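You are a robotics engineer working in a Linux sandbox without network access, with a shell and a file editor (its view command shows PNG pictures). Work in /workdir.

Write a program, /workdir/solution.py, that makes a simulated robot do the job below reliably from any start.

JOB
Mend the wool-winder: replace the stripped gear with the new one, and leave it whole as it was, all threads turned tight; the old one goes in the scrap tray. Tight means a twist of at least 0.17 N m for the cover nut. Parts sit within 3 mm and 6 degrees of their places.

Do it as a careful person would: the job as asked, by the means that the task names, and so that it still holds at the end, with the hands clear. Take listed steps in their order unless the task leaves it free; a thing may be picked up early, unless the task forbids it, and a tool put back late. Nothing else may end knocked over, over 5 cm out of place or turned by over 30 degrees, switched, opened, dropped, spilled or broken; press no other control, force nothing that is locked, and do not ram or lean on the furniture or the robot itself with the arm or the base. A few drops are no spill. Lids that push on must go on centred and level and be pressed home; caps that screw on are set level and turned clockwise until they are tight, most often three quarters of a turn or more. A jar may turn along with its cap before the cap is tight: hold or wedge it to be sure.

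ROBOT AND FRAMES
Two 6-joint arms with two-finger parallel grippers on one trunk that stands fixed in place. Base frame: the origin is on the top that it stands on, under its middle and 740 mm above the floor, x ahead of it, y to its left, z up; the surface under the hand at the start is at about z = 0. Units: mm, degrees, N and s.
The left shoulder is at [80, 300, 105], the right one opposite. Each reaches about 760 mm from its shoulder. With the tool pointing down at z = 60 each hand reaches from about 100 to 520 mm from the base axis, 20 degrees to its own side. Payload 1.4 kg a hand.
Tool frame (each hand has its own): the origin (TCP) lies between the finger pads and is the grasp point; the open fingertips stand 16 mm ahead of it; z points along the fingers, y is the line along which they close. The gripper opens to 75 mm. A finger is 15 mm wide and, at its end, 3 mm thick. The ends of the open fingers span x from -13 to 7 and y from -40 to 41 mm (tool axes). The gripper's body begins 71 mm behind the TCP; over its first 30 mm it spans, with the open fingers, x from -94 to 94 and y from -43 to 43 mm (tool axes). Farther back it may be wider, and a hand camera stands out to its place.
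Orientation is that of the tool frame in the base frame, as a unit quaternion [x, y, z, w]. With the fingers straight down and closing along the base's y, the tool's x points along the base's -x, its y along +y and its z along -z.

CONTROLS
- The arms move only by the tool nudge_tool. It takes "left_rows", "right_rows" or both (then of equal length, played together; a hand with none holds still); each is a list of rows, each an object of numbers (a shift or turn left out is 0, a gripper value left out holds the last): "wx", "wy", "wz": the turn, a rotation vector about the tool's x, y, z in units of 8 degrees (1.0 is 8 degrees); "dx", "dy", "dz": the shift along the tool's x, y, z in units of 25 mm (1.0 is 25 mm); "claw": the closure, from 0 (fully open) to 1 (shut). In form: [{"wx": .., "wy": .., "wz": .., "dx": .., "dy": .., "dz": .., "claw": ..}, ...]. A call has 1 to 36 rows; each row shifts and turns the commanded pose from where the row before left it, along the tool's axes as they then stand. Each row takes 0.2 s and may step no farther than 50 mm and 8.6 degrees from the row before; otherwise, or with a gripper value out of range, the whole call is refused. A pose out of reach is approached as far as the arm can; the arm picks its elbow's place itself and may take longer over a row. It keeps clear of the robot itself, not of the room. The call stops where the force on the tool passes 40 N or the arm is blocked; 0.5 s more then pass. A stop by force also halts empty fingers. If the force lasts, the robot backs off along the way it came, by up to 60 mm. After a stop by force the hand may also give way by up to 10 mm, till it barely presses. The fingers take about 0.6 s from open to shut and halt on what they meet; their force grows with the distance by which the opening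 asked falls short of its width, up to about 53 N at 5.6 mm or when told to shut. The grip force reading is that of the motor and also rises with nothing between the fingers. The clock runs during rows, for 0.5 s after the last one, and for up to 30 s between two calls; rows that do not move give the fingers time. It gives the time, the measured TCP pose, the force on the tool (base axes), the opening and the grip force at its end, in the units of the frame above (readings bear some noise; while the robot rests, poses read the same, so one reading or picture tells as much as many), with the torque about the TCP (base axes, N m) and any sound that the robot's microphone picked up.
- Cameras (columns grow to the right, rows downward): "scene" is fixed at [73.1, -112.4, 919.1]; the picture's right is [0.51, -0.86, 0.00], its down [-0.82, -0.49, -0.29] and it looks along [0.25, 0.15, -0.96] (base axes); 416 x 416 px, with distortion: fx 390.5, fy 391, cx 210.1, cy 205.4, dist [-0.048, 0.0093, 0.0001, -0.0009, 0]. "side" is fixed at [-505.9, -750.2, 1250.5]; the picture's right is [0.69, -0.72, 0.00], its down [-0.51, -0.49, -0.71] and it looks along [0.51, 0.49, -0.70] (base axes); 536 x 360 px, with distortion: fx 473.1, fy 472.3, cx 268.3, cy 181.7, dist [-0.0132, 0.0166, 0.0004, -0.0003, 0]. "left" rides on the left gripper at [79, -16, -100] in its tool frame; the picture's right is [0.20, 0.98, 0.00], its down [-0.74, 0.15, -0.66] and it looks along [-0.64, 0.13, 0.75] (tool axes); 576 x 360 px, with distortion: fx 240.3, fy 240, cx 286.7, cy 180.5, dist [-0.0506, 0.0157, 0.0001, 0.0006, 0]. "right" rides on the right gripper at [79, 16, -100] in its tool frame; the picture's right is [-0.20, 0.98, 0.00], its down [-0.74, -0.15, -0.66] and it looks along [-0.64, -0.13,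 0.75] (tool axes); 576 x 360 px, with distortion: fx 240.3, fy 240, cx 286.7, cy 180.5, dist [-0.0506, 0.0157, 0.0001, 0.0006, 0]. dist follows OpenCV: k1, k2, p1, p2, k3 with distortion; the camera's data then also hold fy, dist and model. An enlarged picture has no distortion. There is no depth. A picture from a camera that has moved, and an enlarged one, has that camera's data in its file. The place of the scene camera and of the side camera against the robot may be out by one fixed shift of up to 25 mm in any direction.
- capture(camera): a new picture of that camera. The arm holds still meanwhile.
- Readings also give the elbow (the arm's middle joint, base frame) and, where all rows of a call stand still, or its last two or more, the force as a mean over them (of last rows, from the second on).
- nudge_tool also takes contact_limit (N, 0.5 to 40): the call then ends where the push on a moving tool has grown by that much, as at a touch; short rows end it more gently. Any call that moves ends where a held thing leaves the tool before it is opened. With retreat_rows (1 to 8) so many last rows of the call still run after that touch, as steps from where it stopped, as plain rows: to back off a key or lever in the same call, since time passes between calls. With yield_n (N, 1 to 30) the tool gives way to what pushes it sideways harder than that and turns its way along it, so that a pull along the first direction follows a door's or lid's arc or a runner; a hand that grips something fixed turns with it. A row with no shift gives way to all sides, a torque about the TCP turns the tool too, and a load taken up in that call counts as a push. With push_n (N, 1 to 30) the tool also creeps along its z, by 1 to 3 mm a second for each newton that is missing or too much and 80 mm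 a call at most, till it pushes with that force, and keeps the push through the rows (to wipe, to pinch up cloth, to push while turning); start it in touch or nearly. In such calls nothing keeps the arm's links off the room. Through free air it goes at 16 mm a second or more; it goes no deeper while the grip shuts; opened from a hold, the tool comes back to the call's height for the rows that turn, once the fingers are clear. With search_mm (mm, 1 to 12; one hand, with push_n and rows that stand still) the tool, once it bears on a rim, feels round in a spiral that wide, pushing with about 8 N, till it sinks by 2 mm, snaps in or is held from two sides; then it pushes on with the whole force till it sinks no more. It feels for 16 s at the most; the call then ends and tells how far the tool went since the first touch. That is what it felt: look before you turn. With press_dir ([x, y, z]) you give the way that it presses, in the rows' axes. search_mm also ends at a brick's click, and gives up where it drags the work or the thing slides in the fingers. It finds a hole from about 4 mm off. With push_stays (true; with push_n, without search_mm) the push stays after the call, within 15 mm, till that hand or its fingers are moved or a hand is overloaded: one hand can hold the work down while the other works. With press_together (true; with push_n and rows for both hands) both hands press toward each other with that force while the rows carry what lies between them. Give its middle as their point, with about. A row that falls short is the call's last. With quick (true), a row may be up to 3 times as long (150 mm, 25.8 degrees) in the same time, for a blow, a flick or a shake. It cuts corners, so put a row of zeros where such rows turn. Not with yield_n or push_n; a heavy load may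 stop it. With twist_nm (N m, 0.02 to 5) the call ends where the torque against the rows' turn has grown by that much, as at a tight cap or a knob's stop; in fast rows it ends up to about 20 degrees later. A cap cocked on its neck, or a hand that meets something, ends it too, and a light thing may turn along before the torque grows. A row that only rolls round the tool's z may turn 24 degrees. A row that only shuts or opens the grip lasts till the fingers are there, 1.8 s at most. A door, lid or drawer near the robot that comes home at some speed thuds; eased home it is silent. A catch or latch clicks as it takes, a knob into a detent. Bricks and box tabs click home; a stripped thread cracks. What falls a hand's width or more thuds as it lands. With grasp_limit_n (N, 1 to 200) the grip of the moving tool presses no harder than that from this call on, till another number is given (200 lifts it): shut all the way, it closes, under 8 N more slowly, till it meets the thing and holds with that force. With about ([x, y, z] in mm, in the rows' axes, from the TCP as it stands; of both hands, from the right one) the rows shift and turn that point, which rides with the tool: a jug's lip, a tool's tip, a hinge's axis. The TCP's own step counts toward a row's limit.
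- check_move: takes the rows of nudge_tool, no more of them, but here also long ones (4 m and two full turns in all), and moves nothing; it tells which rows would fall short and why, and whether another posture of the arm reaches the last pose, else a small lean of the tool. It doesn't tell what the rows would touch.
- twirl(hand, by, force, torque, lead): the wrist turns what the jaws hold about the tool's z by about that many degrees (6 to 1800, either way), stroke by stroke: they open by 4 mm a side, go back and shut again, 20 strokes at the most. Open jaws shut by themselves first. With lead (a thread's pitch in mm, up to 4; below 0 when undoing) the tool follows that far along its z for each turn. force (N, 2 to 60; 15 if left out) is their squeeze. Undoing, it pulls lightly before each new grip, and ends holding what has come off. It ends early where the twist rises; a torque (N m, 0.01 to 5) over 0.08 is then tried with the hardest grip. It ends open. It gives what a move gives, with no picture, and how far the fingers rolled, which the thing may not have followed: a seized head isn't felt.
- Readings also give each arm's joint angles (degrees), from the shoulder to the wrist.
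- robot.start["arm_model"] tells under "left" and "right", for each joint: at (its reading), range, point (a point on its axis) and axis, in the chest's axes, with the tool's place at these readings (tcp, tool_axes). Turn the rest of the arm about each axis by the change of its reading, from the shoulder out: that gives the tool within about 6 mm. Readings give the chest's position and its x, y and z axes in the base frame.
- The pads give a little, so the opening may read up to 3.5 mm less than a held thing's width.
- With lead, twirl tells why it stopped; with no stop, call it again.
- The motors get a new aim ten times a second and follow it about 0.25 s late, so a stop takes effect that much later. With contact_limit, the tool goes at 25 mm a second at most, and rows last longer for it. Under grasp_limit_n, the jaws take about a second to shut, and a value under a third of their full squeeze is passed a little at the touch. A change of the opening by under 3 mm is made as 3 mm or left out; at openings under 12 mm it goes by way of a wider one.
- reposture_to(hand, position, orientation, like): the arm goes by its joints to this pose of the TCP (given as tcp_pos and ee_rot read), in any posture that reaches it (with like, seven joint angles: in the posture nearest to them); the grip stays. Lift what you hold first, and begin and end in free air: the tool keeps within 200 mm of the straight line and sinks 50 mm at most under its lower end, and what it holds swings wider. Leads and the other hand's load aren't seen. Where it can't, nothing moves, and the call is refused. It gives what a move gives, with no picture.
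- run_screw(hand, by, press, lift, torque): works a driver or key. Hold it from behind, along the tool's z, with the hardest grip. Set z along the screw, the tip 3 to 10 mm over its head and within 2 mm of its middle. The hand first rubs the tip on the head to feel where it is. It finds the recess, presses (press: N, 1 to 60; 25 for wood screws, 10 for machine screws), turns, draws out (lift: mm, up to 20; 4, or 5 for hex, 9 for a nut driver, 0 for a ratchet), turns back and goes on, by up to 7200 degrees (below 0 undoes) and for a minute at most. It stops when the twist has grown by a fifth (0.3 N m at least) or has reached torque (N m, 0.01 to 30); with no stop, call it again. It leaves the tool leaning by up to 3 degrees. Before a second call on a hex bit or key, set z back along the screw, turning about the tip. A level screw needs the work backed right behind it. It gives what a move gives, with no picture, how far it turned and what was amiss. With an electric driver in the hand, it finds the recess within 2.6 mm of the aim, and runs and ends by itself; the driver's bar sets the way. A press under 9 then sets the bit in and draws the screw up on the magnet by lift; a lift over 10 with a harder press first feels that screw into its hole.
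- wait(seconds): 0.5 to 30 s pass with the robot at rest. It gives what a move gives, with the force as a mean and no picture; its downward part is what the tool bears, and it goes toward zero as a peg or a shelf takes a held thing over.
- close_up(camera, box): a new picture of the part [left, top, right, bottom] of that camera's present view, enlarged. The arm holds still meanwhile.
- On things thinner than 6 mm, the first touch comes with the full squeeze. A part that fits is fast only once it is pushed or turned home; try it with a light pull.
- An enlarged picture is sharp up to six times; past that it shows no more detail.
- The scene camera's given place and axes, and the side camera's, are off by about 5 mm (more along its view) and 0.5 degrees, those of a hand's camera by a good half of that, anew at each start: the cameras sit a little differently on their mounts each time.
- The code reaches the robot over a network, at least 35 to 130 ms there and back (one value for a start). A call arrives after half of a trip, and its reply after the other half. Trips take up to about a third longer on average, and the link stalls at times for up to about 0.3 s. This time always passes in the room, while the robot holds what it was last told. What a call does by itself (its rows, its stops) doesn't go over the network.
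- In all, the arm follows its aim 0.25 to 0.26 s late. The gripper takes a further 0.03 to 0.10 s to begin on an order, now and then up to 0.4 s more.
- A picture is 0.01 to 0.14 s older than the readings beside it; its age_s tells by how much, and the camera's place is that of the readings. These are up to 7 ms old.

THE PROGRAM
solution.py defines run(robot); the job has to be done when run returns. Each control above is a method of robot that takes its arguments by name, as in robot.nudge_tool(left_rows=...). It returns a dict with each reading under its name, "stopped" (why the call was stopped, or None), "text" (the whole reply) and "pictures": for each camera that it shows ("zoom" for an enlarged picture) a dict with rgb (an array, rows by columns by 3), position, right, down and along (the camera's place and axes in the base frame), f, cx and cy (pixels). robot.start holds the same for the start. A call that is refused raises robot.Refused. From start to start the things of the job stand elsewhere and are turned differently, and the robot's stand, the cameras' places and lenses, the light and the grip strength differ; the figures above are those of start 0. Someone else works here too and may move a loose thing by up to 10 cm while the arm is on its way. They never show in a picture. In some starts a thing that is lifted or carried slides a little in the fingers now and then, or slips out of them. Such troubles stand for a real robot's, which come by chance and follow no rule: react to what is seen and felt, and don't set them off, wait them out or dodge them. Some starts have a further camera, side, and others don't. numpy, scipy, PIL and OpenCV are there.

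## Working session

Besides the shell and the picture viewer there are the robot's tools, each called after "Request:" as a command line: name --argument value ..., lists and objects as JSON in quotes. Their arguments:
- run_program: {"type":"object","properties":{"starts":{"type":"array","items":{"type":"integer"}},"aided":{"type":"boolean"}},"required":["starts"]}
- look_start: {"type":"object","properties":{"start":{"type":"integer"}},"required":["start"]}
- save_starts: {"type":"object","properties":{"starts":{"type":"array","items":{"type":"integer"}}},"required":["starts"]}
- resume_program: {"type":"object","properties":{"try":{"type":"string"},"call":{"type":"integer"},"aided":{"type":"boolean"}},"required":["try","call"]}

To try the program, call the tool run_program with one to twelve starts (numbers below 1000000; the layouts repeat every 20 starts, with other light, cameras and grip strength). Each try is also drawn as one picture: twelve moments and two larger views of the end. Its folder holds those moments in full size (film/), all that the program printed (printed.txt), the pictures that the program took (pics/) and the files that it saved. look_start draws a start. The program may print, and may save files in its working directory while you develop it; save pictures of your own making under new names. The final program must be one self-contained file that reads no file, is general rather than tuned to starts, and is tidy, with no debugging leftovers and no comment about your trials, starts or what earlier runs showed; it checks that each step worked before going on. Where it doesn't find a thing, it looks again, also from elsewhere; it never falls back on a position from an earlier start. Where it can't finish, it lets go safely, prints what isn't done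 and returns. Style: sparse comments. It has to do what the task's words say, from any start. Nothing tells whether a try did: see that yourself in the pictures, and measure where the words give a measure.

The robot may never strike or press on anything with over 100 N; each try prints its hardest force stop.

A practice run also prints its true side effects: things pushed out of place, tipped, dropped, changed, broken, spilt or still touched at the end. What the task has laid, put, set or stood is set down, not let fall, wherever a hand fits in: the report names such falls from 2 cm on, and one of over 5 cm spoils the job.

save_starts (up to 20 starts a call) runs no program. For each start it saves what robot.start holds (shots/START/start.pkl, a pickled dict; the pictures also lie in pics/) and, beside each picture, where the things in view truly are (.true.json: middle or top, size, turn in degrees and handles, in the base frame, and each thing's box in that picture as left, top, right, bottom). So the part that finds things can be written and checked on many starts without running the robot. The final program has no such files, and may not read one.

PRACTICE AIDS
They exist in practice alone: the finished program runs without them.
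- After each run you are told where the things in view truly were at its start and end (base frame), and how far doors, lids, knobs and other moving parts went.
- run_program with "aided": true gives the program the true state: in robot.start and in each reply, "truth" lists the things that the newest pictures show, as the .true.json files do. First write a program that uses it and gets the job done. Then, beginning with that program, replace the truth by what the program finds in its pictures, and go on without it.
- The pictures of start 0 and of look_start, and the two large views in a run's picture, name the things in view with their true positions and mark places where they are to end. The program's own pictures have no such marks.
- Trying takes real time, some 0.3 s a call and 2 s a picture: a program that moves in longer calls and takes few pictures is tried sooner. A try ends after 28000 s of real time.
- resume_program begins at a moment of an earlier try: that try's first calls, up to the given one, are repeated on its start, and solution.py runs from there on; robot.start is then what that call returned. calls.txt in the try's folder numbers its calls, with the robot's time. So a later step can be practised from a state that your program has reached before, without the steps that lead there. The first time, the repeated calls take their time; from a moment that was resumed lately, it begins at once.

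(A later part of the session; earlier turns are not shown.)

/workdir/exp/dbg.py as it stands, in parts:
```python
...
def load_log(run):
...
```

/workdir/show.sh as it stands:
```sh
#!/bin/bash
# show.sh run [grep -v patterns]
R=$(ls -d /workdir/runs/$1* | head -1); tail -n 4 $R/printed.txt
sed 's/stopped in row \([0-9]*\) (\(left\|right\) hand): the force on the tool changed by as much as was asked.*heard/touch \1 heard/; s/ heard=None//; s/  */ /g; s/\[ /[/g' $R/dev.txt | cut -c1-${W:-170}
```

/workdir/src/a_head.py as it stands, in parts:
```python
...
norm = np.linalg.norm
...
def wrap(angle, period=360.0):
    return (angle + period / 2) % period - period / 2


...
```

Request:
run_program --starts '[20,21,22,23,24,25,26,27,28,29,34,39]' --aided true

```text
start 20: the program ran to its end; ended at 1404 s after 825 calls; force stops 0; side effects: none; picture: runs/014_start20/film.png
truly, at the start (base frame, mm): winder base middle [337.0, 159.0, 52.0], turned -67.0 degrees; gear cover middle [331.0, 173.0, 48.0], turned -67.0 degrees; drive gear middle [317.0, 207.0, 38.0], turned -67.0 degrees; new gear middle [222.0, -159.0, 15.0], turned -103.0 degrees; cover nut middle [296.0, 257.0, 53.0], turned -67.0 degrees; cover nut middle [367.0, 89.0, 53.0], turned -67.0 degrees; hand wheel middle [317.0, 207.0, 65.0], turned -67.0 degrees; winding cone middle [346.0, 138.0, 84.0], turned -56.0 degrees; scrap top [373.0, -235.0, 10.0], turned -91.0 degrees; scrap tray middle [373.0, -235.0, 17.0], turned -91.0 degrees; project board middle [317.0, 61.0, 3.0], turned -91.0 degrees; winder leaflet middle [579.0, 29.0, 133.0], turned -91.0 degrees
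truly, at the end (base frame, mm): winder base middle [345.0, 159.0, 52.0], turned -73.0 degrees; gear cover middle [340.0, 174.0, 48.0], turned -73.0 degrees; drive gear middle [330.0, 209.0, 38.0], turned -73.0 degrees; new gear middle [343.0, 166.0, 29.0], turned -96.0 degrees; cover nut middle [314.0, 261.0, 53.0], turned 149.0 degrees; cover nut middle [367.0, 86.0, 53.0], turned 176.0 degrees; hand wheel middle [330.0, 209.0, 65.0], turned -70.0 degrees; winding cone middle [352.0, 137.0, 84.0], turned -62.0 degrees; stripped gear middle [373.0, -235.0, 19.0], turned -46.0 degrees; scrap top [373.0, -235.0, 10.0], turned -91.0 degrees; scrap tray middle [373.0, -235.0, 17.0], turned -91.0 degrees

start 21: the program ran to its end; ended at 1464 s after 880 calls; force stops 0; side effects: none; picture: runs/014_start21/film.png
truly, at the start (base frame, mm): winder base middle [296.0, 213.0, 52.0], turned -125.0 degrees; gear cover middle [304.0, 225.0, 48.0], turned -125.0 degrees; drive gear middle [326.0, 256.0, 38.0], turned -125.0 degrees; new gear middle [249.0, -6.0, 15.0], turned 44.0 degrees; spindle gear middle [282.0, 194.0, 38.0], turned -114.0 degrees; cover nut middle [357.0, 300.0, 53.0], turned -125.0 degrees; cover nut middle [252.0, 151.0, 53.0], turned -125.0 degrees; hand wheel middle [326.0, 256.0, 65.0], turned -125.0 degrees; winding cone middle [282.0, 194.0, 84.0], turned -114.0 degrees; stripped gear middle [300.0, 219.0, 29.0], turned -118.0 degrees; scrap top [363.0, -159.0, 10.0], turned -91.0 degrees; scrap tray middle [363.0, -159.0, 17.0], turned -91.0 degrees; project board middle [310.0, 137.0, 3.0], turned -91.0 degrees; winder leaflet middle [580.0, 126.0, 133.0], turned -90.0 degrees; project board middle [520.0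, 130.0, -207.0], turned -90.0 degrees
truly, at the end (base frame, mm): winder base middle [224.0, 210.0, 52.0], turned -37.0 degrees; gear cover middle [213.0, 218.0, 48.0], turned -37.0 degrees; drive gear middle [183.0, 241.0, 38.0], turned -37.0 degrees; new gear middle [219.0, 214.0, 29.0], turned -119.0 degrees; spindle gear middle [243.0, 196.0, 38.0], turned -26.0 degrees; cover nut middle [140.0, 274.0, 53.0], turned -173.0 degrees; cover nut middle [285.0, 163.0, 56.0], turned -3.0 degrees; hand wheel middle [335.0, 412.0, 25.0], turned -125.0 degrees; winding cone middle [212.0, 380.0, 44.0], turned -155.0 degrees; stripped gear middle [365.0, -158.0, 19.0], turned 134.0 degrees; scrap top [363.0, -159.0, 10.0], turned -91.0 degrees; project board middle [309.0, 138.0, 3.0], turned -91.0 degrees; scrap tray middle [363.0, -159.0, 17.0], turned -91.0 degrees
Setback: the cover nut is not where it was
Setback: the fingers have missed the cover nut
Setback: the fingers have missed the cover nut
Setback: the cover nut is not where it was
Setback: the cover nut is not where it was
Not done: screw a cover nut tight; press the hand wheel on; press the cone on

start 22: the program ran to its end; ended at 636 s after 338 calls; force stops 0; side effects: none; picture: runs/014_start22/film.png
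truly, at the start (base frame, mm): winder base middle [298.0, 108.0, 52.0], turned -100.0 degrees; gear cover middle [301.0, 122.0, 48.0], turned -100.0 degrees; drive gear middle [307.0, 159.0, 38.0], turned -100.0 degrees; new gear middle [248.0, -284.0, 15.0], turned 46.0 degrees; cover nut middle [317.0, 212.0, 53.0], turned -100.0 degrees; cover nut middle [285.0, 33.0, 53.0], turned -100.0 degrees; hand wheel middle [307.0, 159.0, 65.0], turned -100.0 degrees; winding cone middle [294.0, 85.0, 84.0], turned -89.0 degrees; stripped gear middle [299.0, 115.0, 29.0], turned -93.0 degrees; scrap top [196.0, -122.0, 10.0], turned 112.0 degrees; winder leaflet middle [583.0, -78.0, 133.0], turned -89.0 degrees; scrap tray middle [196.0, -122.0, 17.0], turned 112.0 degrees; project board middle [317.0, -46.0, 3.0], turned -91.0 degrees
truly, at the end (base frame, mm): winder base middle [212.0, -26.0, 52.0], turned 58.0 degrees; gear cover middle [204.0, -38.0, 49.0], turned 58.0 degrees; drive gear middle [185.0, -70.0, 38.0], turned 58.0 degrees; new gear middle [248.0, -284.0, 15.0], turned 46.0 degrees; spindle gear middle [224.0, -6.0, 38.0], turned 70.0 degrees; cover nut middle [350.0, 286.0, 15.0], turned 32.0 degrees; cover nut middle [252.0, 39.0, 57.0], turned 5.0 degrees; hand wheel middle [423.0, 187.0, 25.0], turned -98.0 degrees; winding cone middle [229.0, 287.0, 44.0], turned -88.0 degrees; stripped gear middle [208.0, -31.0, 29.0], turned 66.0 degrees; scrap top [253.0, -151.0, 10.0], turned 135.0 degrees; scrap tray middle [253.0, -151.0, 17.0], turned 135.0 degrees
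Setback: the fingers have missed the cover nut
Setback: the fingers have missed the cover nut
Setback: the cover nut is not where it was
Setback: the cover nut is not where it was
Setback: the cover nut is not where it was
Not done: undo a cover nut; take the cover off; take the stripped gear out; put it in the scrap tray; fit the new gear; put the cover on; screw a cover nut tight; screw a cover nut tight; press the hand wheel on; press the cone on

start 23: the program ran to its end; ended at 607 s after 312 calls; force stops 0; side effects: none; picture: runs/014_start23/film.png
truly, at the start (base frame, mm): winder base middle [302.0, 102.0, 52.0], turned -87.0 degrees; gear cover middle [302.0, 117.0, 48.0], turned -87.0 degrees; drive gear middle [300.0, 153.0, 38.0], turned -87.0 degrees; new gear middle [227.0, -291.0, 15.0], turned -127.0 degrees; cover nut middle [297.0, 207.0, 53.0], turned -87.0 degrees; cover nut middle [306.0, 26.0, 53.0], turned -87.0 degrees; hand wheel middle [300.0, 153.0, 65.0], turned -87.0 degrees; winding cone middle [303.0, 79.0, 84.0], turned -76.0 degrees; stripped gear middle [302.0, 109.0, 29.0], turned -80.0 degrees; scrap top [237.0, -188.0, 10.0], turned 21.0 degrees; scrap tray middle [237.0, -188.0, 17.0], turned 21.0 degrees; winder leaflet middle [586.0, 65.0, 133.0], turned -90.0 degrees; project board middle [303.0, -25.0, 3.0], turned -92.0 degrees
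truly, at the end (base frame, mm): winder base middle [253.0, -32.0, 52.0], turned 59.0 degrees; gear cover middle [246.0, -45.0, 49.0], turned 59.0 degrees; drive gear middle [227.0, -76.0, 38.0], turned 59.0 degrees; new gear middle [227.0, -291.0, 15.0], turned -127.0 degrees; spindle gear middle [266.0, -12.0, 38.0], turned 70.0 degrees; cover nut middle [417.0, 185.0, 15.0], turned -38.0 degrees; cover nut middle [293.0, 33.0, 56.0], turned 108.0 degrees; hand wheel middle [233.0, 284.0, 25.0], turned -88.0 degrees; winding cone middle [380.0, 303.0, 44.0], turned -76.0 degrees; stripped gear middle [250.0, -38.0, 29.0], turned 66.0 degrees; scrap top [245.0, -202.0, 10.0], turned 24.0 degrees; scrap tray middle [245.0, -202.0, 17.0], turned 24.0 degrees
Setback: the fingers have missed the cover nut
Setback: the cover nut is not where it was
Setback: the cover nut is not where it was
Setback: the cover nut is not where it was
Setback: the cover nut is not where it was
Not done: undo a cover nut; take the cover off; take the stripped gear out; put it in the scrap tray; fit the new gear; put the cover on; screw a cover nut tight; screw a cover nut tight; press the hand wheel on; press the cone on

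start 24: the program ran to its end; ended at 1389 s after 891 calls; force stops 0; side effects: none; picture: runs/014_start24/film.png
truly, at the start (base frame, mm): winder base middle [304.0, 77.0, 52.0], turned -68.0 degrees; gear cover middle [299.0, 90.0, 48.0], turned -68.0 degrees; drive gear middle [285.0, 125.0, 38.0], turned -68.0 degrees; new gear middle [259.0, -200.0, 15.0], turned 26.0 degrees; spindle gear middle [313.0, 55.0, 38.0], turned -57.0 degrees; cover nut middle [265.0, 175.0, 53.0], turned -68.0 degrees; cover nut middle [333.0, 6.0, 53.0], turned -68.0 degrees; hand wheel middle [285.0, 125.0, 65.0], turned -68.0 degrees; winding cone middle [313.0, 55.0, 84.0], turned -57.0 degrees; stripped gear middle [302.0, 83.0, 29.0], turned -61.0 degrees; scrap top [162.0, -187.0, 10.0], turned 79.0 degrees; scrap tray middle [161.0, -187.0, 17.0], turned 79.0 degrees; project board middle [297.0, 61.0, 3.0], turned -88.0 degrees; winder leaflet middle [579.0, 48.0, 133.0], turned -91.0 degrees
truly, at the end (base frame, mm): winder base middle [310.0, 78.0, 52.0], turned -72.0 degrees; gear cover middle [304.0, 93.0, 48.0], turned -72.0 degrees; drive gear middle [293.0, 128.0, 38.0], turned -72.0 degrees; new gear middle [308.0, 85.0, 29.0], turned 41.0 degrees; spindle gear middle [317.0, 57.0, 38.0], turned -60.0 degrees; cover nut middle [277.0, 179.0, 53.0], turned 178.0 degrees; cover nut middle [334.0, 6.0, 53.0], turned -171.0 degrees; hand wheel middle [293.0, 128.0, 65.0], turned -69.0 degrees; winding cone middle [317.0, 57.0, 84.0], turned -60.0 degrees; stripped gear middle [160.0, -186.0, 18.0], turned -62.0 degrees; scrap top [162.0, -187.0, 10.0], turned 79.0 degrees; scrap tray middle [161.0, -187.0, 17.0], turned 79.0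 degrees
Setback: the cover has shifted in the fingers
Setback: the cover has slipped out

start 25: the program ran to its end; ended at 448 s after 258 calls; force stops 10, the hardest at 62 N; side effects: ww nut0 is still touched; picture: runs/014_start25/film.png
truly, at the start (base frame, mm): winder base middle [249.0, 110.0, 52.0], turned -73.0 degrees; gear cover middle [245.0, 125.0, 48.0], turned -73.0 degrees; drive gear middle [234.0, 160.0, 38.0], turned -73.0 degrees; new gear middle [202.0, -89.0, 15.0], turned 99.0 degrees; cover nut middle [218.0, 212.0, 53.0], turned -73.0 degrees; cover nut middle [271.0, 38.0, 53.0], turned -73.0 degrees; hand wheel middle [234.0, 160.0, 65.0], turned -73.0 degrees; winding cone middle [256.0, 88.0, 84.0], turned -62.0 degrees; stripped gear middle [247.0, 117.0, 29.0], turned -66.0 degrees; scrap top [330.0, -229.0, 10.0], turned -90.0 degrees; scrap tray middle [330.0, -229.0, 17.0], turned -90.0 degrees; winder leaflet middle [534.0, 131.0, 133.0], turned -90.0 degrees; project board middle [270.0, 66.0, 3.0], turned -90.0 degrees
truly, at the end (base frame, mm): winder base middle [250.0, 111.0, 52.0], turned -73.0 degrees; gear cover middle [245.0, 126.0, 48.0], turned -73.0 degrees; drive gear middle [234.0, 161.0, 38.0], turned -73.0 degrees; new gear middle [202.0, -89.0, 15.0], turned 99.0 degrees; spindle gear middle [256.0, 89.0, 38.0], turned -61.0 degrees; cover nut middle [210.0, 493.0, 137.0], turned 124.0 degrees; cover nut middle [272.0, 39.0, 53.0], turned -73.0 degrees; hand wheel middle [329.0, 364.0, 25.0], turned -73.0 degrees; winding cone middle [223.0, 311.0, 24.0], turned 16.0 degrees; stripped gear middle [247.0, 118.0, 29.0], turned -65.0 degrees; scrap top [330.0, -229.0, 10.0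], turned -90.0 degrees; scrap tray middle [330.0, -229.0, 17.0], turned -90.0 degrees
Setback: the cone has slipped out
Setback: the hand was stopped on its way
Setback: the hand was stopped on its way
Setback: the hand was stopped on its way
Setback: the hand was stopped on its way
Setback: the hand was stopped on its way
Not done: undo a cover nut; undo a cover nut; take the cover off; take the stripped gear out; put it in the scrap tray; fit the new gear; put the cover on; screw a cover nut tight; screw a cover nut tight; press the hand wheel on; press the cone on
Setback: the hand was stopped on its way
Setback: the hand was stopped on its way
Setback: the hand was stopped on its way
Setback: the hand was stopped on its way
Setback: the hand was stopped on its way

start 26: the program ran to its end; ended at 1353 s after 856 calls; force stops 0; side effects: none; picture: runs/014_start26/film.png
truly, at the start (base frame, mm): winder base middle [309.0, 81.0, 52.0], turned -54.0 degrees; gear cover middle [301.0, 93.0, 48.0], turned -54.0 degrees; drive gear middle [279.0, 123.0, 38.0], turned -54.0 degrees; new gear middle [242.0, -216.0, 15.0], turned 160.0 degrees; spindle gear middle [323.0, 63.0, 38.0], turned -43.0 degrees; cover nut middle [247.0, 167.0, 53.0], turned -54.0 degrees; cover nut middle [354.0, 20.0, 53.0], turned -54.0 degrees; hand wheel middle [279.0, 123.0, 65.0], turned -54.0 degrees; winding cone middle [323.0, 63.0, 84.0], turned -43.0 degrees; stripped gear middle [305.0, 87.0, 29.0], turned -47.0 degrees; scrap top [377.0, -281.0, 10.0], turned -90.0 degrees; scrap tray middle [377.0, -281.0, 17.0], turned -90.0 degrees; winder leaflet middle [579.0, 66.0, 133.0], turned -90.0 degrees; project board middle [319.0, 14.0, 3.0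], turned -90.0 degrees
truly, at the end (base frame, mm): winder base middle [309.0, 82.0, 52.0], turned -54.0 degrees; gear cover middle [300.0, 94.0, 48.0], turned -54.0 degrees; drive gear middle [278.0, 124.0, 38.0], turned -54.0 degrees; new gear middle [305.0, 88.0, 29.0], turned -167.0 degrees; spindle gear middle [322.0, 63.0, 38.0], turned -44.0 degrees; cover nut middle [247.0, 168.0, 53.0], turned -121.0 degrees; cover nut middle [353.0, 20.0, 53.0], turned -144.0 degrees; hand wheel middle [278.0, 124.0, 65.0], turned -52.0 degrees; winding cone middle [322.0, 63.0, 84.0], turned -44.0 degrees; stripped gear middle [377.0, -283.0, 19.0], turned -105.0 degrees; scrap top [377.0, -281.0, 10.0], turned -90.0 degrees; scrap tray middle [377.0, -281.0, 17.0], turned -90.0 degrees

start 27: the program ran to its end; ended at 633 s after 345 calls; force stops 0; side effects: ww nut1 is still touched; picture: runs/014_start27/film.png
truly, at the start (base frame, mm): winder base middle [228.0, 22.0, 52.0], turned -87.0 degrees; gear cover middle [228.0, 37.0, 48.0], turned -87.0 degrees; drive gear middle [226.0, 74.0, 38.0], turned -87.0 degrees; new gear middle [176.0, -272.0, 15.0], turned -119.0 degrees; cover nut middle [224.0, 128.0, 53.0], turned -87.0 degrees; cover nut middle [232.0, -54.0, 53.0], turned -87.0 degrees; hand wheel middle [226.0, 74.0, 65.0], turned -87.0 degrees; winding cone middle [229.0, -1.0, 84.0], turned -76.0 degrees; stripped gear middle [228.0, 29.0, 29.0], turned -80.0 degrees; scrap top [204.0, -367.0, 10.0], turned 92.0 degrees; winder leaflet middle [579.0, -178.0, 133.0], turned -89.0 degrees; scrap tray middle [204.0, -367.0, 17.0], turned 92.0 degrees; project board middle [300.0, -122.0, 3.0], turned -86.0 degrees
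truly, at the end (base frame, mm): winder base middle [212.0, 16.0, 52.0], turned -69.0 degrees; gear cover middle [207.0, 30.0, 49.0], turned -69.0 degrees; drive gear middle [194.0, 65.0, 38.0], turned -69.0 degrees; new gear middle [176.0, -272.0, 15.0], turned -119.0 degrees; spindle gear middle [220.0, -5.0, 38.0], turned -59.0 degrees; cover nut middle [377.0, 194.0, 15.0], turned -18.0 degrees; cover nut middle [215.0, 484.0, 138.0], turned 78.0 degrees; hand wheel middle [241.0, 295.0, 19.0], turned -87.0 degrees; winding cone middle [209.0, 198.0, 44.0], turned -76.0 degrees; stripped gear middle [210.0, 23.0, 29.0], turned -62.0 degrees; scrap top [204.0, -367.0, 10.0], turned 92.0 degrees; scrap tray middle [204.0, -367.0, 17.0], turned 92.0 degrees; project board middle [299.0, -122.0, 3.0], turned -86.0 degrees
Setback: the cover nut has shifted in the fingers
Setback: the cover nut has shifted in the fingers
Setback: the cover nut has shifted in the fingers
Setback: the cover nut has shifted in the fingers
Setback: the cover nut has shifted in the fingers
Not done: undo a cover nut; take the cover off; take the stripped gear out; put it in the scrap tray; fit the new gear; put the cover on; screw a cover nut tight; screw a cover nut tight; press the hand wheel on; press the cone on
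Setback: the cover nut has shifted in the fingers
Setback: the cover nut has shifted in the fingers
Setback: the cover nut has shifted in the fingers
Setback: the cover nut has shifted in the fingers
Setback: the cover nut has shifted in the fingers

start 28: the program ran to its end; ended at 1449 s after 923 calls; force stops 0; side effects: none; picture: runs/014_start28/film.png
truly, at the start (base frame, mm): winder base middle [314.0, 106.0, 52.0], turned -75.0 degrees; gear cover middle [310.0, 120.0, 48.0], turned -75.0 degrees; drive gear middle [300.0, 156.0, 38.0], turned -75.0 degrees; new gear middle [203.0, -116.0, 15.0], turned 76.0 degrees; cover nut middle [286.0, 208.0, 53.0], turned -75.0 degrees; cover nut middle [334.0, 32.0, 53.0], turned -75.0 degrees; hand wheel middle [300.0, 156.0, 65.0], turned -75.0 degrees; winding cone middle [320.0, 83.0, 84.0], turned -63.0 degrees; scrap top [371.0, -249.0, 10.0], turned -89.0 degrees; scrap tray middle [371.0, -249.0, 17.0], turned -89.0 degrees; project board middle [308.0, 46.0, 3.0], turned -89.0 degrees; winder leaflet middle [581.0, 39.0, 133.0], turned -91.0 degrees
truly, at the end (base frame, mm): winder base middle [321.0, 106.0, 52.0], turned -79.0 degrees; gear cover middle [318.0, 121.0, 48.0], turned -79.0 degrees; drive gear middle [311.0, 157.0, 38.0], turned -79.0 degrees; new gear middle [319.0, 113.0, 29.0], turned 94.0 degrees; cover nut middle [300.0, 210.0, 53.0], turned 167.0 degrees; cover nut middle [336.0, 31.0, 53.0], turned -151.0 degrees; hand wheel middle [311.0, 157.0, 65.0], turned -76.0 degrees; winding cone middle [325.0, 83.0, 84.0], turned -68.0 degrees; stripped gear middle [371.0, -249.0, 19.0], turned -89.0 degrees; scrap top [371.0, -249.0, 10.0], turned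 -89.0 degrees; scrap tray middle [371.0, -249.0, 17.0], turned -89.0 degrees
Setback: the cover nut is not to be seen
Setback: the cover nut is not to be seen

start 29: the program ran to its end; ended at 1467 s after 948 calls; force stops 1, the hardest at 40 N; side effects: none; picture: runs/014_start29/film.png
truly, at the start (base frame, mm): winder base middle [281.0, 212.0, 52.0], turned -89.0 degrees; gear cover middle [281.0, 227.0, 48.0], turned -89.0 degrees; drive gear middle [280.0, 264.0, 38.0], turned -89.0 degrees; new gear middle [264.0, -209.0, 15.0], turned -101.0 degrees; cover nut middle [279.0, 318.0, 53.0], turned -89.0 degrees; cover nut middle [282.0, 136.0, 53.0], turned -89.0 degrees; hand wheel middle [280.0, 264.0, 65.0], turned -89.0 degrees; winding cone middle [281.0, 189.0, 84.0], turned -78.0 degrees; stripped gear middle [281.0, 219.0, 29.0], turned -81.0 degrees; scrap top [166.0, -118.0, 10.0], turned -113.0 degrees; winder leaflet middle [580.0, 130.0, 133.0], turned -90.0 degrees; project board middle [313.0, 38.0, 3.0], turned -92.0 degrees; scrap tray middle [166.0, -118.0, 17.0], turned -113.0 degrees
truly, at the end (base frame, mm): winder base middle [291.0, 196.0, 52.0], turned -101.0 degrees; gear cover middle [294.0, 212.0, 48.0], turned -101.0 degrees; drive gear middle [301.0, 248.0, 38.0], turned -100.0 degrees; new gear middle [292.0, 203.0, 29.0], turned 116.0 degrees; cover nut middle [311.0, 300.0, 53.0], turned 125.0 degrees; cover nut middle [277.0, 122.0, 53.0], turned -160.0 degrees; hand wheel middle [301.0, 248.0, 65.0], turned -99.0 degrees; winding cone middle [286.0, 174.0, 84.0], turned -90.0 degrees; stripped gear middle [166.0, -117.0, 18.0], turned -106.0 degrees; scrap top [166.0, -118.0, 10.0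], turned -113.0 degrees; scrap tray middle [165.0, -118.0, 17.0], turned -113.0 degrees
Setback: the hand wheel does not come off
Setback: the cover has shifted in the fingers

start 34: the program ran to its end; ended at 1405 s after 833 calls; force stops 0; side effects: none; picture: runs/014_start34/film.png
truly, at the start (base frame, mm): winder base middle [290.0, 43.0, 52.0], turned -130.0 degrees; gear cover middle [300.0, 54.0, 48.0], turned -130.0 degrees; drive gear middle [323.0, 83.0, 38.0], turned -130.0 degrees; new gear middle [193.0, -165.0, 15.0], turned -178.0 degrees; cover nut middle [357.0, 124.0, 53.0], turned -130.0 degrees; cover nut middle [242.0, -16.0, 53.0], turned -130.0 degrees; hand wheel middle [323.0, 83.0, 65.0], turned -130.0 degrees; winding cone middle [275.0, 25.0, 84.0], turned -118.0 degrees; stripped gear middle [294.0, 48.0, 29.0], turned -122.0 degrees; scrap top [223.0, -379.0, 10.0], turned -73.0 degrees; scrap tray middle [223.0, -379.0, 17.0], turned -73.0 degrees; project board middle [298.0, -92.0, 3.0], turned -90.0 degrees; winder leaflet middle [566.0, -44.0, 133.0], turned -90.0 degrees
truly, at the end (base frame, mm): winder base middle [291.0, 38.0, 52.0], turned -132.0 degrees; gear cover middle [300.0, 49.0, 48.0], turned -132.0 degrees; drive gear middle [325.0, 76.0, 38.0], turned -132.0 degrees; new gear middle [296.0, 43.0, 29.0], turned 40.0 degrees; cover nut middle [362.0, 116.0, 53.0], turned 41.0 degrees; cover nut middle [239.0, -19.0, 53.0], turned 102.0 degrees; hand wheel middle [325.0, 76.0, 65.0], turned -131.0 degrees; winding cone middle [275.0, 21.0, 84.0], turned -121.0 degrees; stripped gear middle [220.0, -381.0, 19.0], turned 179.0 degrees; scrap top [223.0, -379.0, 10.0], turned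 -73.0 degrees; scrap tray middle [223.0, -379.0, 17.0], turned -73.0 degrees; project board middle [297.0, -91.0, 3.0], turned -90.0 degrees

start 39: the program ran to its end; ended at 1638 s after 876 calls; force stops 0; side effects: none; picture: runs/014_start39/film.png
truly, at the start (base frame, mm): winder base middle [332.0, 29.0, 52.0], turned -93.0 degrees; gear cover middle [333.0, 44.0, 48.0], turned -93.0 degrees; drive gear middle [335.0, 80.0, 38.0], turned -93.0 degrees; new gear middle [320.0, -195.0, 15.0], turned -105.0 degrees; spindle gear middle [330.0, 6.0, 38.0], turned -82.0 degrees; cover nut middle [338.0, 134.0, 53.0], turned -93.0 degrees; cover nut middle [327.0, -47.0, 53.0], turned -93.0 degrees; hand wheel middle [335.0, 80.0, 65.0], turned -93.0 degrees; winding cone middle [330.0, 6.0, 84.0], turned -82.0 degrees; stripped gear middle [332.0, 36.0, 29.0], turned -86.0 degrees; scrap top [173.0, 7.0, 10.0], turned 86.0 degrees; winder leaflet middle [583.0, 106.0, 133.0], turned -89.0 degrees; project board middle [316.0, 55.0, 3.0], turned -89.0 degrees; scrap tray middle [172.0, 7.0, 17.0], turned 86.0 degrees
truly, at the end (base frame, mm): winder base middle [375.0, 13.0, 52.0], turned -118.0 degrees; gear cover middle [383.0, 26.0, 49.0], turned -118.0 degrees; drive gear middle [400.0, 59.0, 38.0], turned -118.0 degrees; new gear middle [320.0, -195.0, 15.0], turned -105.0 degrees; spindle gear middle [365.0, -7.0, 38.0], turned -106.0 degrees; cover nut middle [414.0, 187.0, 15.0], turned -40.0 degrees; cover nut middle [314.0, -39.0, 32.0], turned -117.0 degrees; hand wheel middle [268.0, 282.0, 25.0], turned -93.0 degrees; winding cone middle [366.0, 246.0, 44.0], turned -83.0 degrees; stripped gear middle [379.0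, 19.0, 29.0], turned -110.0 degrees; scrap top [173.0, 7.0, 10.0], turned 86.0 degrees
Setback: the cover nut does not come off
Setback: the cover nut does not come off
Setback: the fingers have missed the cover nut
Setback: the cover nut is not where it was
Setback: the cover nut is not where it was
Not done: undo a cover nut; take the cover off; take the stripped gear out; put it in the scrap tray; fit the new gear; put the cover on; screw a cover nut tight; screw a cover nut tight; press the hand wheel on; press the cone on
```

```bash
cd /workdir
cat > /tmp/g.py <<'E'
exec(open('/workdir/exp/dbg.py').read())
for s in (20,21,22,23,24,26,27,28,29,34,39):
    run='014_start%d'%s; last=None; out=[]; prev=None
    for l in load_log(run):
        r=l['rep']; b=[t for t in r.get('truth') or [] if t['name']=='winder base']
        if b:
            cur=np.r_[b[0]['centre'][:2],b[0]['yaw']]
            if last is not None and (norm(cur[:2]-last[:2])>2.5 or abs(wrap(cur[2]-last[2]))>1.5):
                out.append('%d(%s %.0fmm %.0fdeg)'%(l['n'],','.join(k[0]+str(len(v)) for k,v in l['kw'].items() if 'rows' in k),norm(cur[:2]-last[:2]),wrap(cur[2]-last[2])))
            last=cur
    print(s,*out[:12])
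E
python3 /tmp/g.py; grep -h "=====" runs/014_start26/dev.txt
```

```text
20 631(l29 5mm -2deg) 688(l29 6mm -3deg)
21 239(l33 3mm -1deg) 692(l33 6mm 3deg) 698(l34 23mm 25deg) 699(l1 6mm 0deg) 724(l23 4mm -2deg) 787(l29 8mm -3deg) 810(l33 5mm 3deg) 814(l30 3mm -1deg) 816(l34 7mm 2deg) 820(l30 5mm -5deg) 843(l33 4mm 2deg) 847(l30 3mm -1deg)
22 240(l29 4mm 2deg) 246(l29 6mm 8deg) 248(l33 11mm -4deg) 254(l33 16mm -23deg) 292(l30 35mm 32deg) 298(l30 140mm 143deg) 300(l16 4mm -2deg)
23 229(l30 2mm 6deg) 234(l30 3mm 3deg) 236(l34 10mm -3deg) 242(l33 30mm -30deg) 251(l30 10mm 4deg) 259(l34 3mm -1deg) 263(l30 147mm 170deg) 265(l13 10mm -5deg)
24 678(l29 5mm -4deg)
26
27 263(l29 1mm 2deg) 267(l29 16mm 16deg)
28 777(l30 5mm -2deg)
29 145(r10 12mm -1deg) 154(r9 3mm 0deg) 671(l29 5mm -5deg) 749(l30 5mm -3deg) 800(l30 2mm -2deg)
34 655(l29 6mm -3deg)
39 695(l10 6mm 2deg) 729(l10 10mm 7deg) 758(l12 3mm 2deg) 769(l10 10mm 7deg) 792(l30 57mm -45deg) 825(l11 6mm 3deg) 843(l11 4mm 2deg)
===== prepare  n 0 t 0 08:02:31
===== pull_off cone n 39 t 53 08:04:08
===== pull_off hand wheel n 95 t 133 08:08:24
===== unscrew cover nut n 151 t 213 08:12:52
===== unscrew cover nut n 227 t 410 08:23:06
===== lift_off cover n 304 t 616 08:33:12
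===== lift_off stripped gear n 331 t 642 08:34:06
===== scrap stripped gear n 353 t 668 08:35:03
===== lay_on new gear n 381 t 706 08:36:11
===== lay_on cover n 452 t 777 08:38:33
===== screw_on cover nut n 521 t 821 08:40:20
===== screw_on cover nut n 623 t 1028 08:49:14
===== press_on hand wheel n 747 t 1248 08:58:38
===== press_on cone n 803 t 1299 09:00:37
===== withdraw  n 854 t 1346 09:02:23
```

```bash
cd /workdir && for s in 22 23 27; do echo == $s; W=130 ./show.sh 014_start$s | awk '/===== unscrew/{k++} k==2' | grep -v truth | head -14; done
```

```text
== 22
===== unscrew cover nut n 220 t 418 08:24:31
 winder left 0.79 1186 [0.15 -0.75 0.21 0.01 -0.04 0.08] play [0.37 0. -0.07] (309.0 109.3 0.0 yaw -99.8 tilt 0.0)
 at grasp [0.14 -0.19 -0.36 0.09 0.17 0.16] [0.6 -0.2 -0.6]
 turned 91 of 92 rise 0.25 [0.72 -0.49 0.14] [2.2 -3.4 -0.2] [0.31 0.17 -0.03] 23.5
 turned 236 of 236 rise 0.91 [5.32 -0.27 -1.06] [1.7 -1. 0.4] [-0.01 -0.17 -0.06] 24.1
 turned 236 of 236 rise 1.57 [9.28 1. -0.22] [3.5 0.8 -1.2] [0.03 0.02 -0.03] 24.0
 turned 235 of 236 rise 2.22 [-4.73 -9.5 -0.24] [0.2 -4.7 -3.1] [-0.01 0.1 -0.06] 24.1
SETBACK the fingers have missed the cover nut
== checkpoint 258 setback t=502
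== 23
===== unscrew cover nut n 212 t 408 08:22:16
 winder left 0.79 1251 [0.45 -0.14 0.58 0.18 -0.05 -0.02] play [0.07 0.18 -0.18] (307.2 103.3 0.0 yaw -87.2 tilt 0.0)
 at grasp [-0.16 -0.2 -0.28 0.03 0. 0.06] [-0.3 0.1 -0.4]
 turned 80 of 80 rise 0.22 [0.81 -0.51 -0.97] [2.5 -1.6 3.5] [0.2 0.28 -0.03] 23.5
 turned 240 of 240 rise 0.89 [7.06 0.73 -1.46] [3.9 -0.9 1. ] [0.11 0.12 -0.03] 24.2
 turned 240 of 240 rise 1.56 [9.35 5.23 -0.38] [0.4 2.6 0.9] [-0.05 -0.16 -0.01] 23.2
 turned 240 of 240 rise 2.22 [-2.27 -7.22 -0.73] [-1.6 -4. -3.2] [-0.17 -0.1 0. ] 23.9
 [245] stopped in row 16 (left hand): the held thing left the tool; the commanded pose is now the measured one
 turned 127 of 240 rise 2.58 [-23.96 8.28 6.18] [-1.4 -0.3 -0.6] [0.01 0.07 0.01] 0.0
 turned 240 of 240 rise 3.24 [2.93 -13.78 1.08] [1.1 -6.8 -2.1] [-0.02 0.05 -0.04] 23.7
 turned 240 of 240 rise 3.91 [4.06 -0.58 -0.62] [-0.4 -1.7 0. ] [-0.08 -0.2 0. ] 23.7
 turned 234 of 240 rise 4.56 [-19.5 17.49 -3.24] [0.2 2.2 1.3] [0.07 0.26 -0.91] 23.7
SETBACK the fingers have missed the cover nut
== checkpoint 268 setback t=553
== 27
===== unscrew cover nut n 217 t 387 08:21:51
 winder left 0.79 1085 [-0.15 0.76 0.3 -0.1 0.06 0.04] play [-0.3 -0.08 -0.13] (231.2 22.7 0.0 yaw -86.3 tilt 0.0)
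 at grasp [-0.09 0.03 0.19 0.09 0.03 -0.09] [1.3 -0.6 0.5]
 turned 76 of 76 rise 0.21 [0.96 1.02 -0.27] [-0.8 3.6 0.6] [-0.16 0.08 -0.05] 23.8
 turned 236 of 236 rise 0.87 [0.75 0.04 -0.85] [0.4 -0.5 3.7] [-0.09 -0.12 -0.02] 24.1
 turned 236 of 236 rise 1.52 [1.33 0.61 -0.46] [2.3 -2. 0.4] [0.08 0.04 -0.03] 24.1
 turned 236 of 236 rise 2.17 [1.63 1.04 -0.24] [2.2 -1.3 2.9] [-0.1 -0.09 -0.09] 23.8
 turned 235 of 236 rise 2.83 [1.6 1.03 0.26] [0.8 -0.8 1.8] [0.02 -0.04 -0.04] 24.1
 turned 236 of 236 rise 3.48 [1.15 0.13 0.55] [0.1 -1.7 -0.3] [0.02 -0.14 -0.04] 23.8
 turned 236 of 236 rise 4.14 [2.54 0.57 -0.85] [1.7 1.5 2.7] [-0.07 -0.1 -0.05] 24.1
 turned 237 of 236 rise 4.80 [7.73 1.39 -1.54] [4.2 -1.7 2.4] [0.17 0.04 -0.04] 23.8
 turned 236 of 236 rise 5.45 [10.21 5.71 0.42] [4.6 0.4 5.6] [0.15 0.06 -0.01] 22.8
 turned 236 of 236 rise 6.11 [9.25 4.9 -0.64] [3.7 1.6 5.4] [0.02 0.08 -0.02] 23.4
 turned 237 of 236 rise 6.77 [8.64 4.59 -0.1 ] [4. 0.3 1.7] [0.04 -0.04 -0.01] 23.4
```

```bash
cd /workdir; ls; wc -l src/*
```

```text
build.sh
exp
mont.py
pics
runs
shots
show.sh
solution.py
src
start0
   70 src/a_head.py
  162 src/b_shapes.py
   63 src/c_model.py
  212 src/d_fit.py
   12 src/d_marks.py
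  124 src/e_arm.py
  167 src/f_hand.py
  140 src/g_bench.py
  254 src/h_handling.py
  358 src/i_job.py
 1562 total
```

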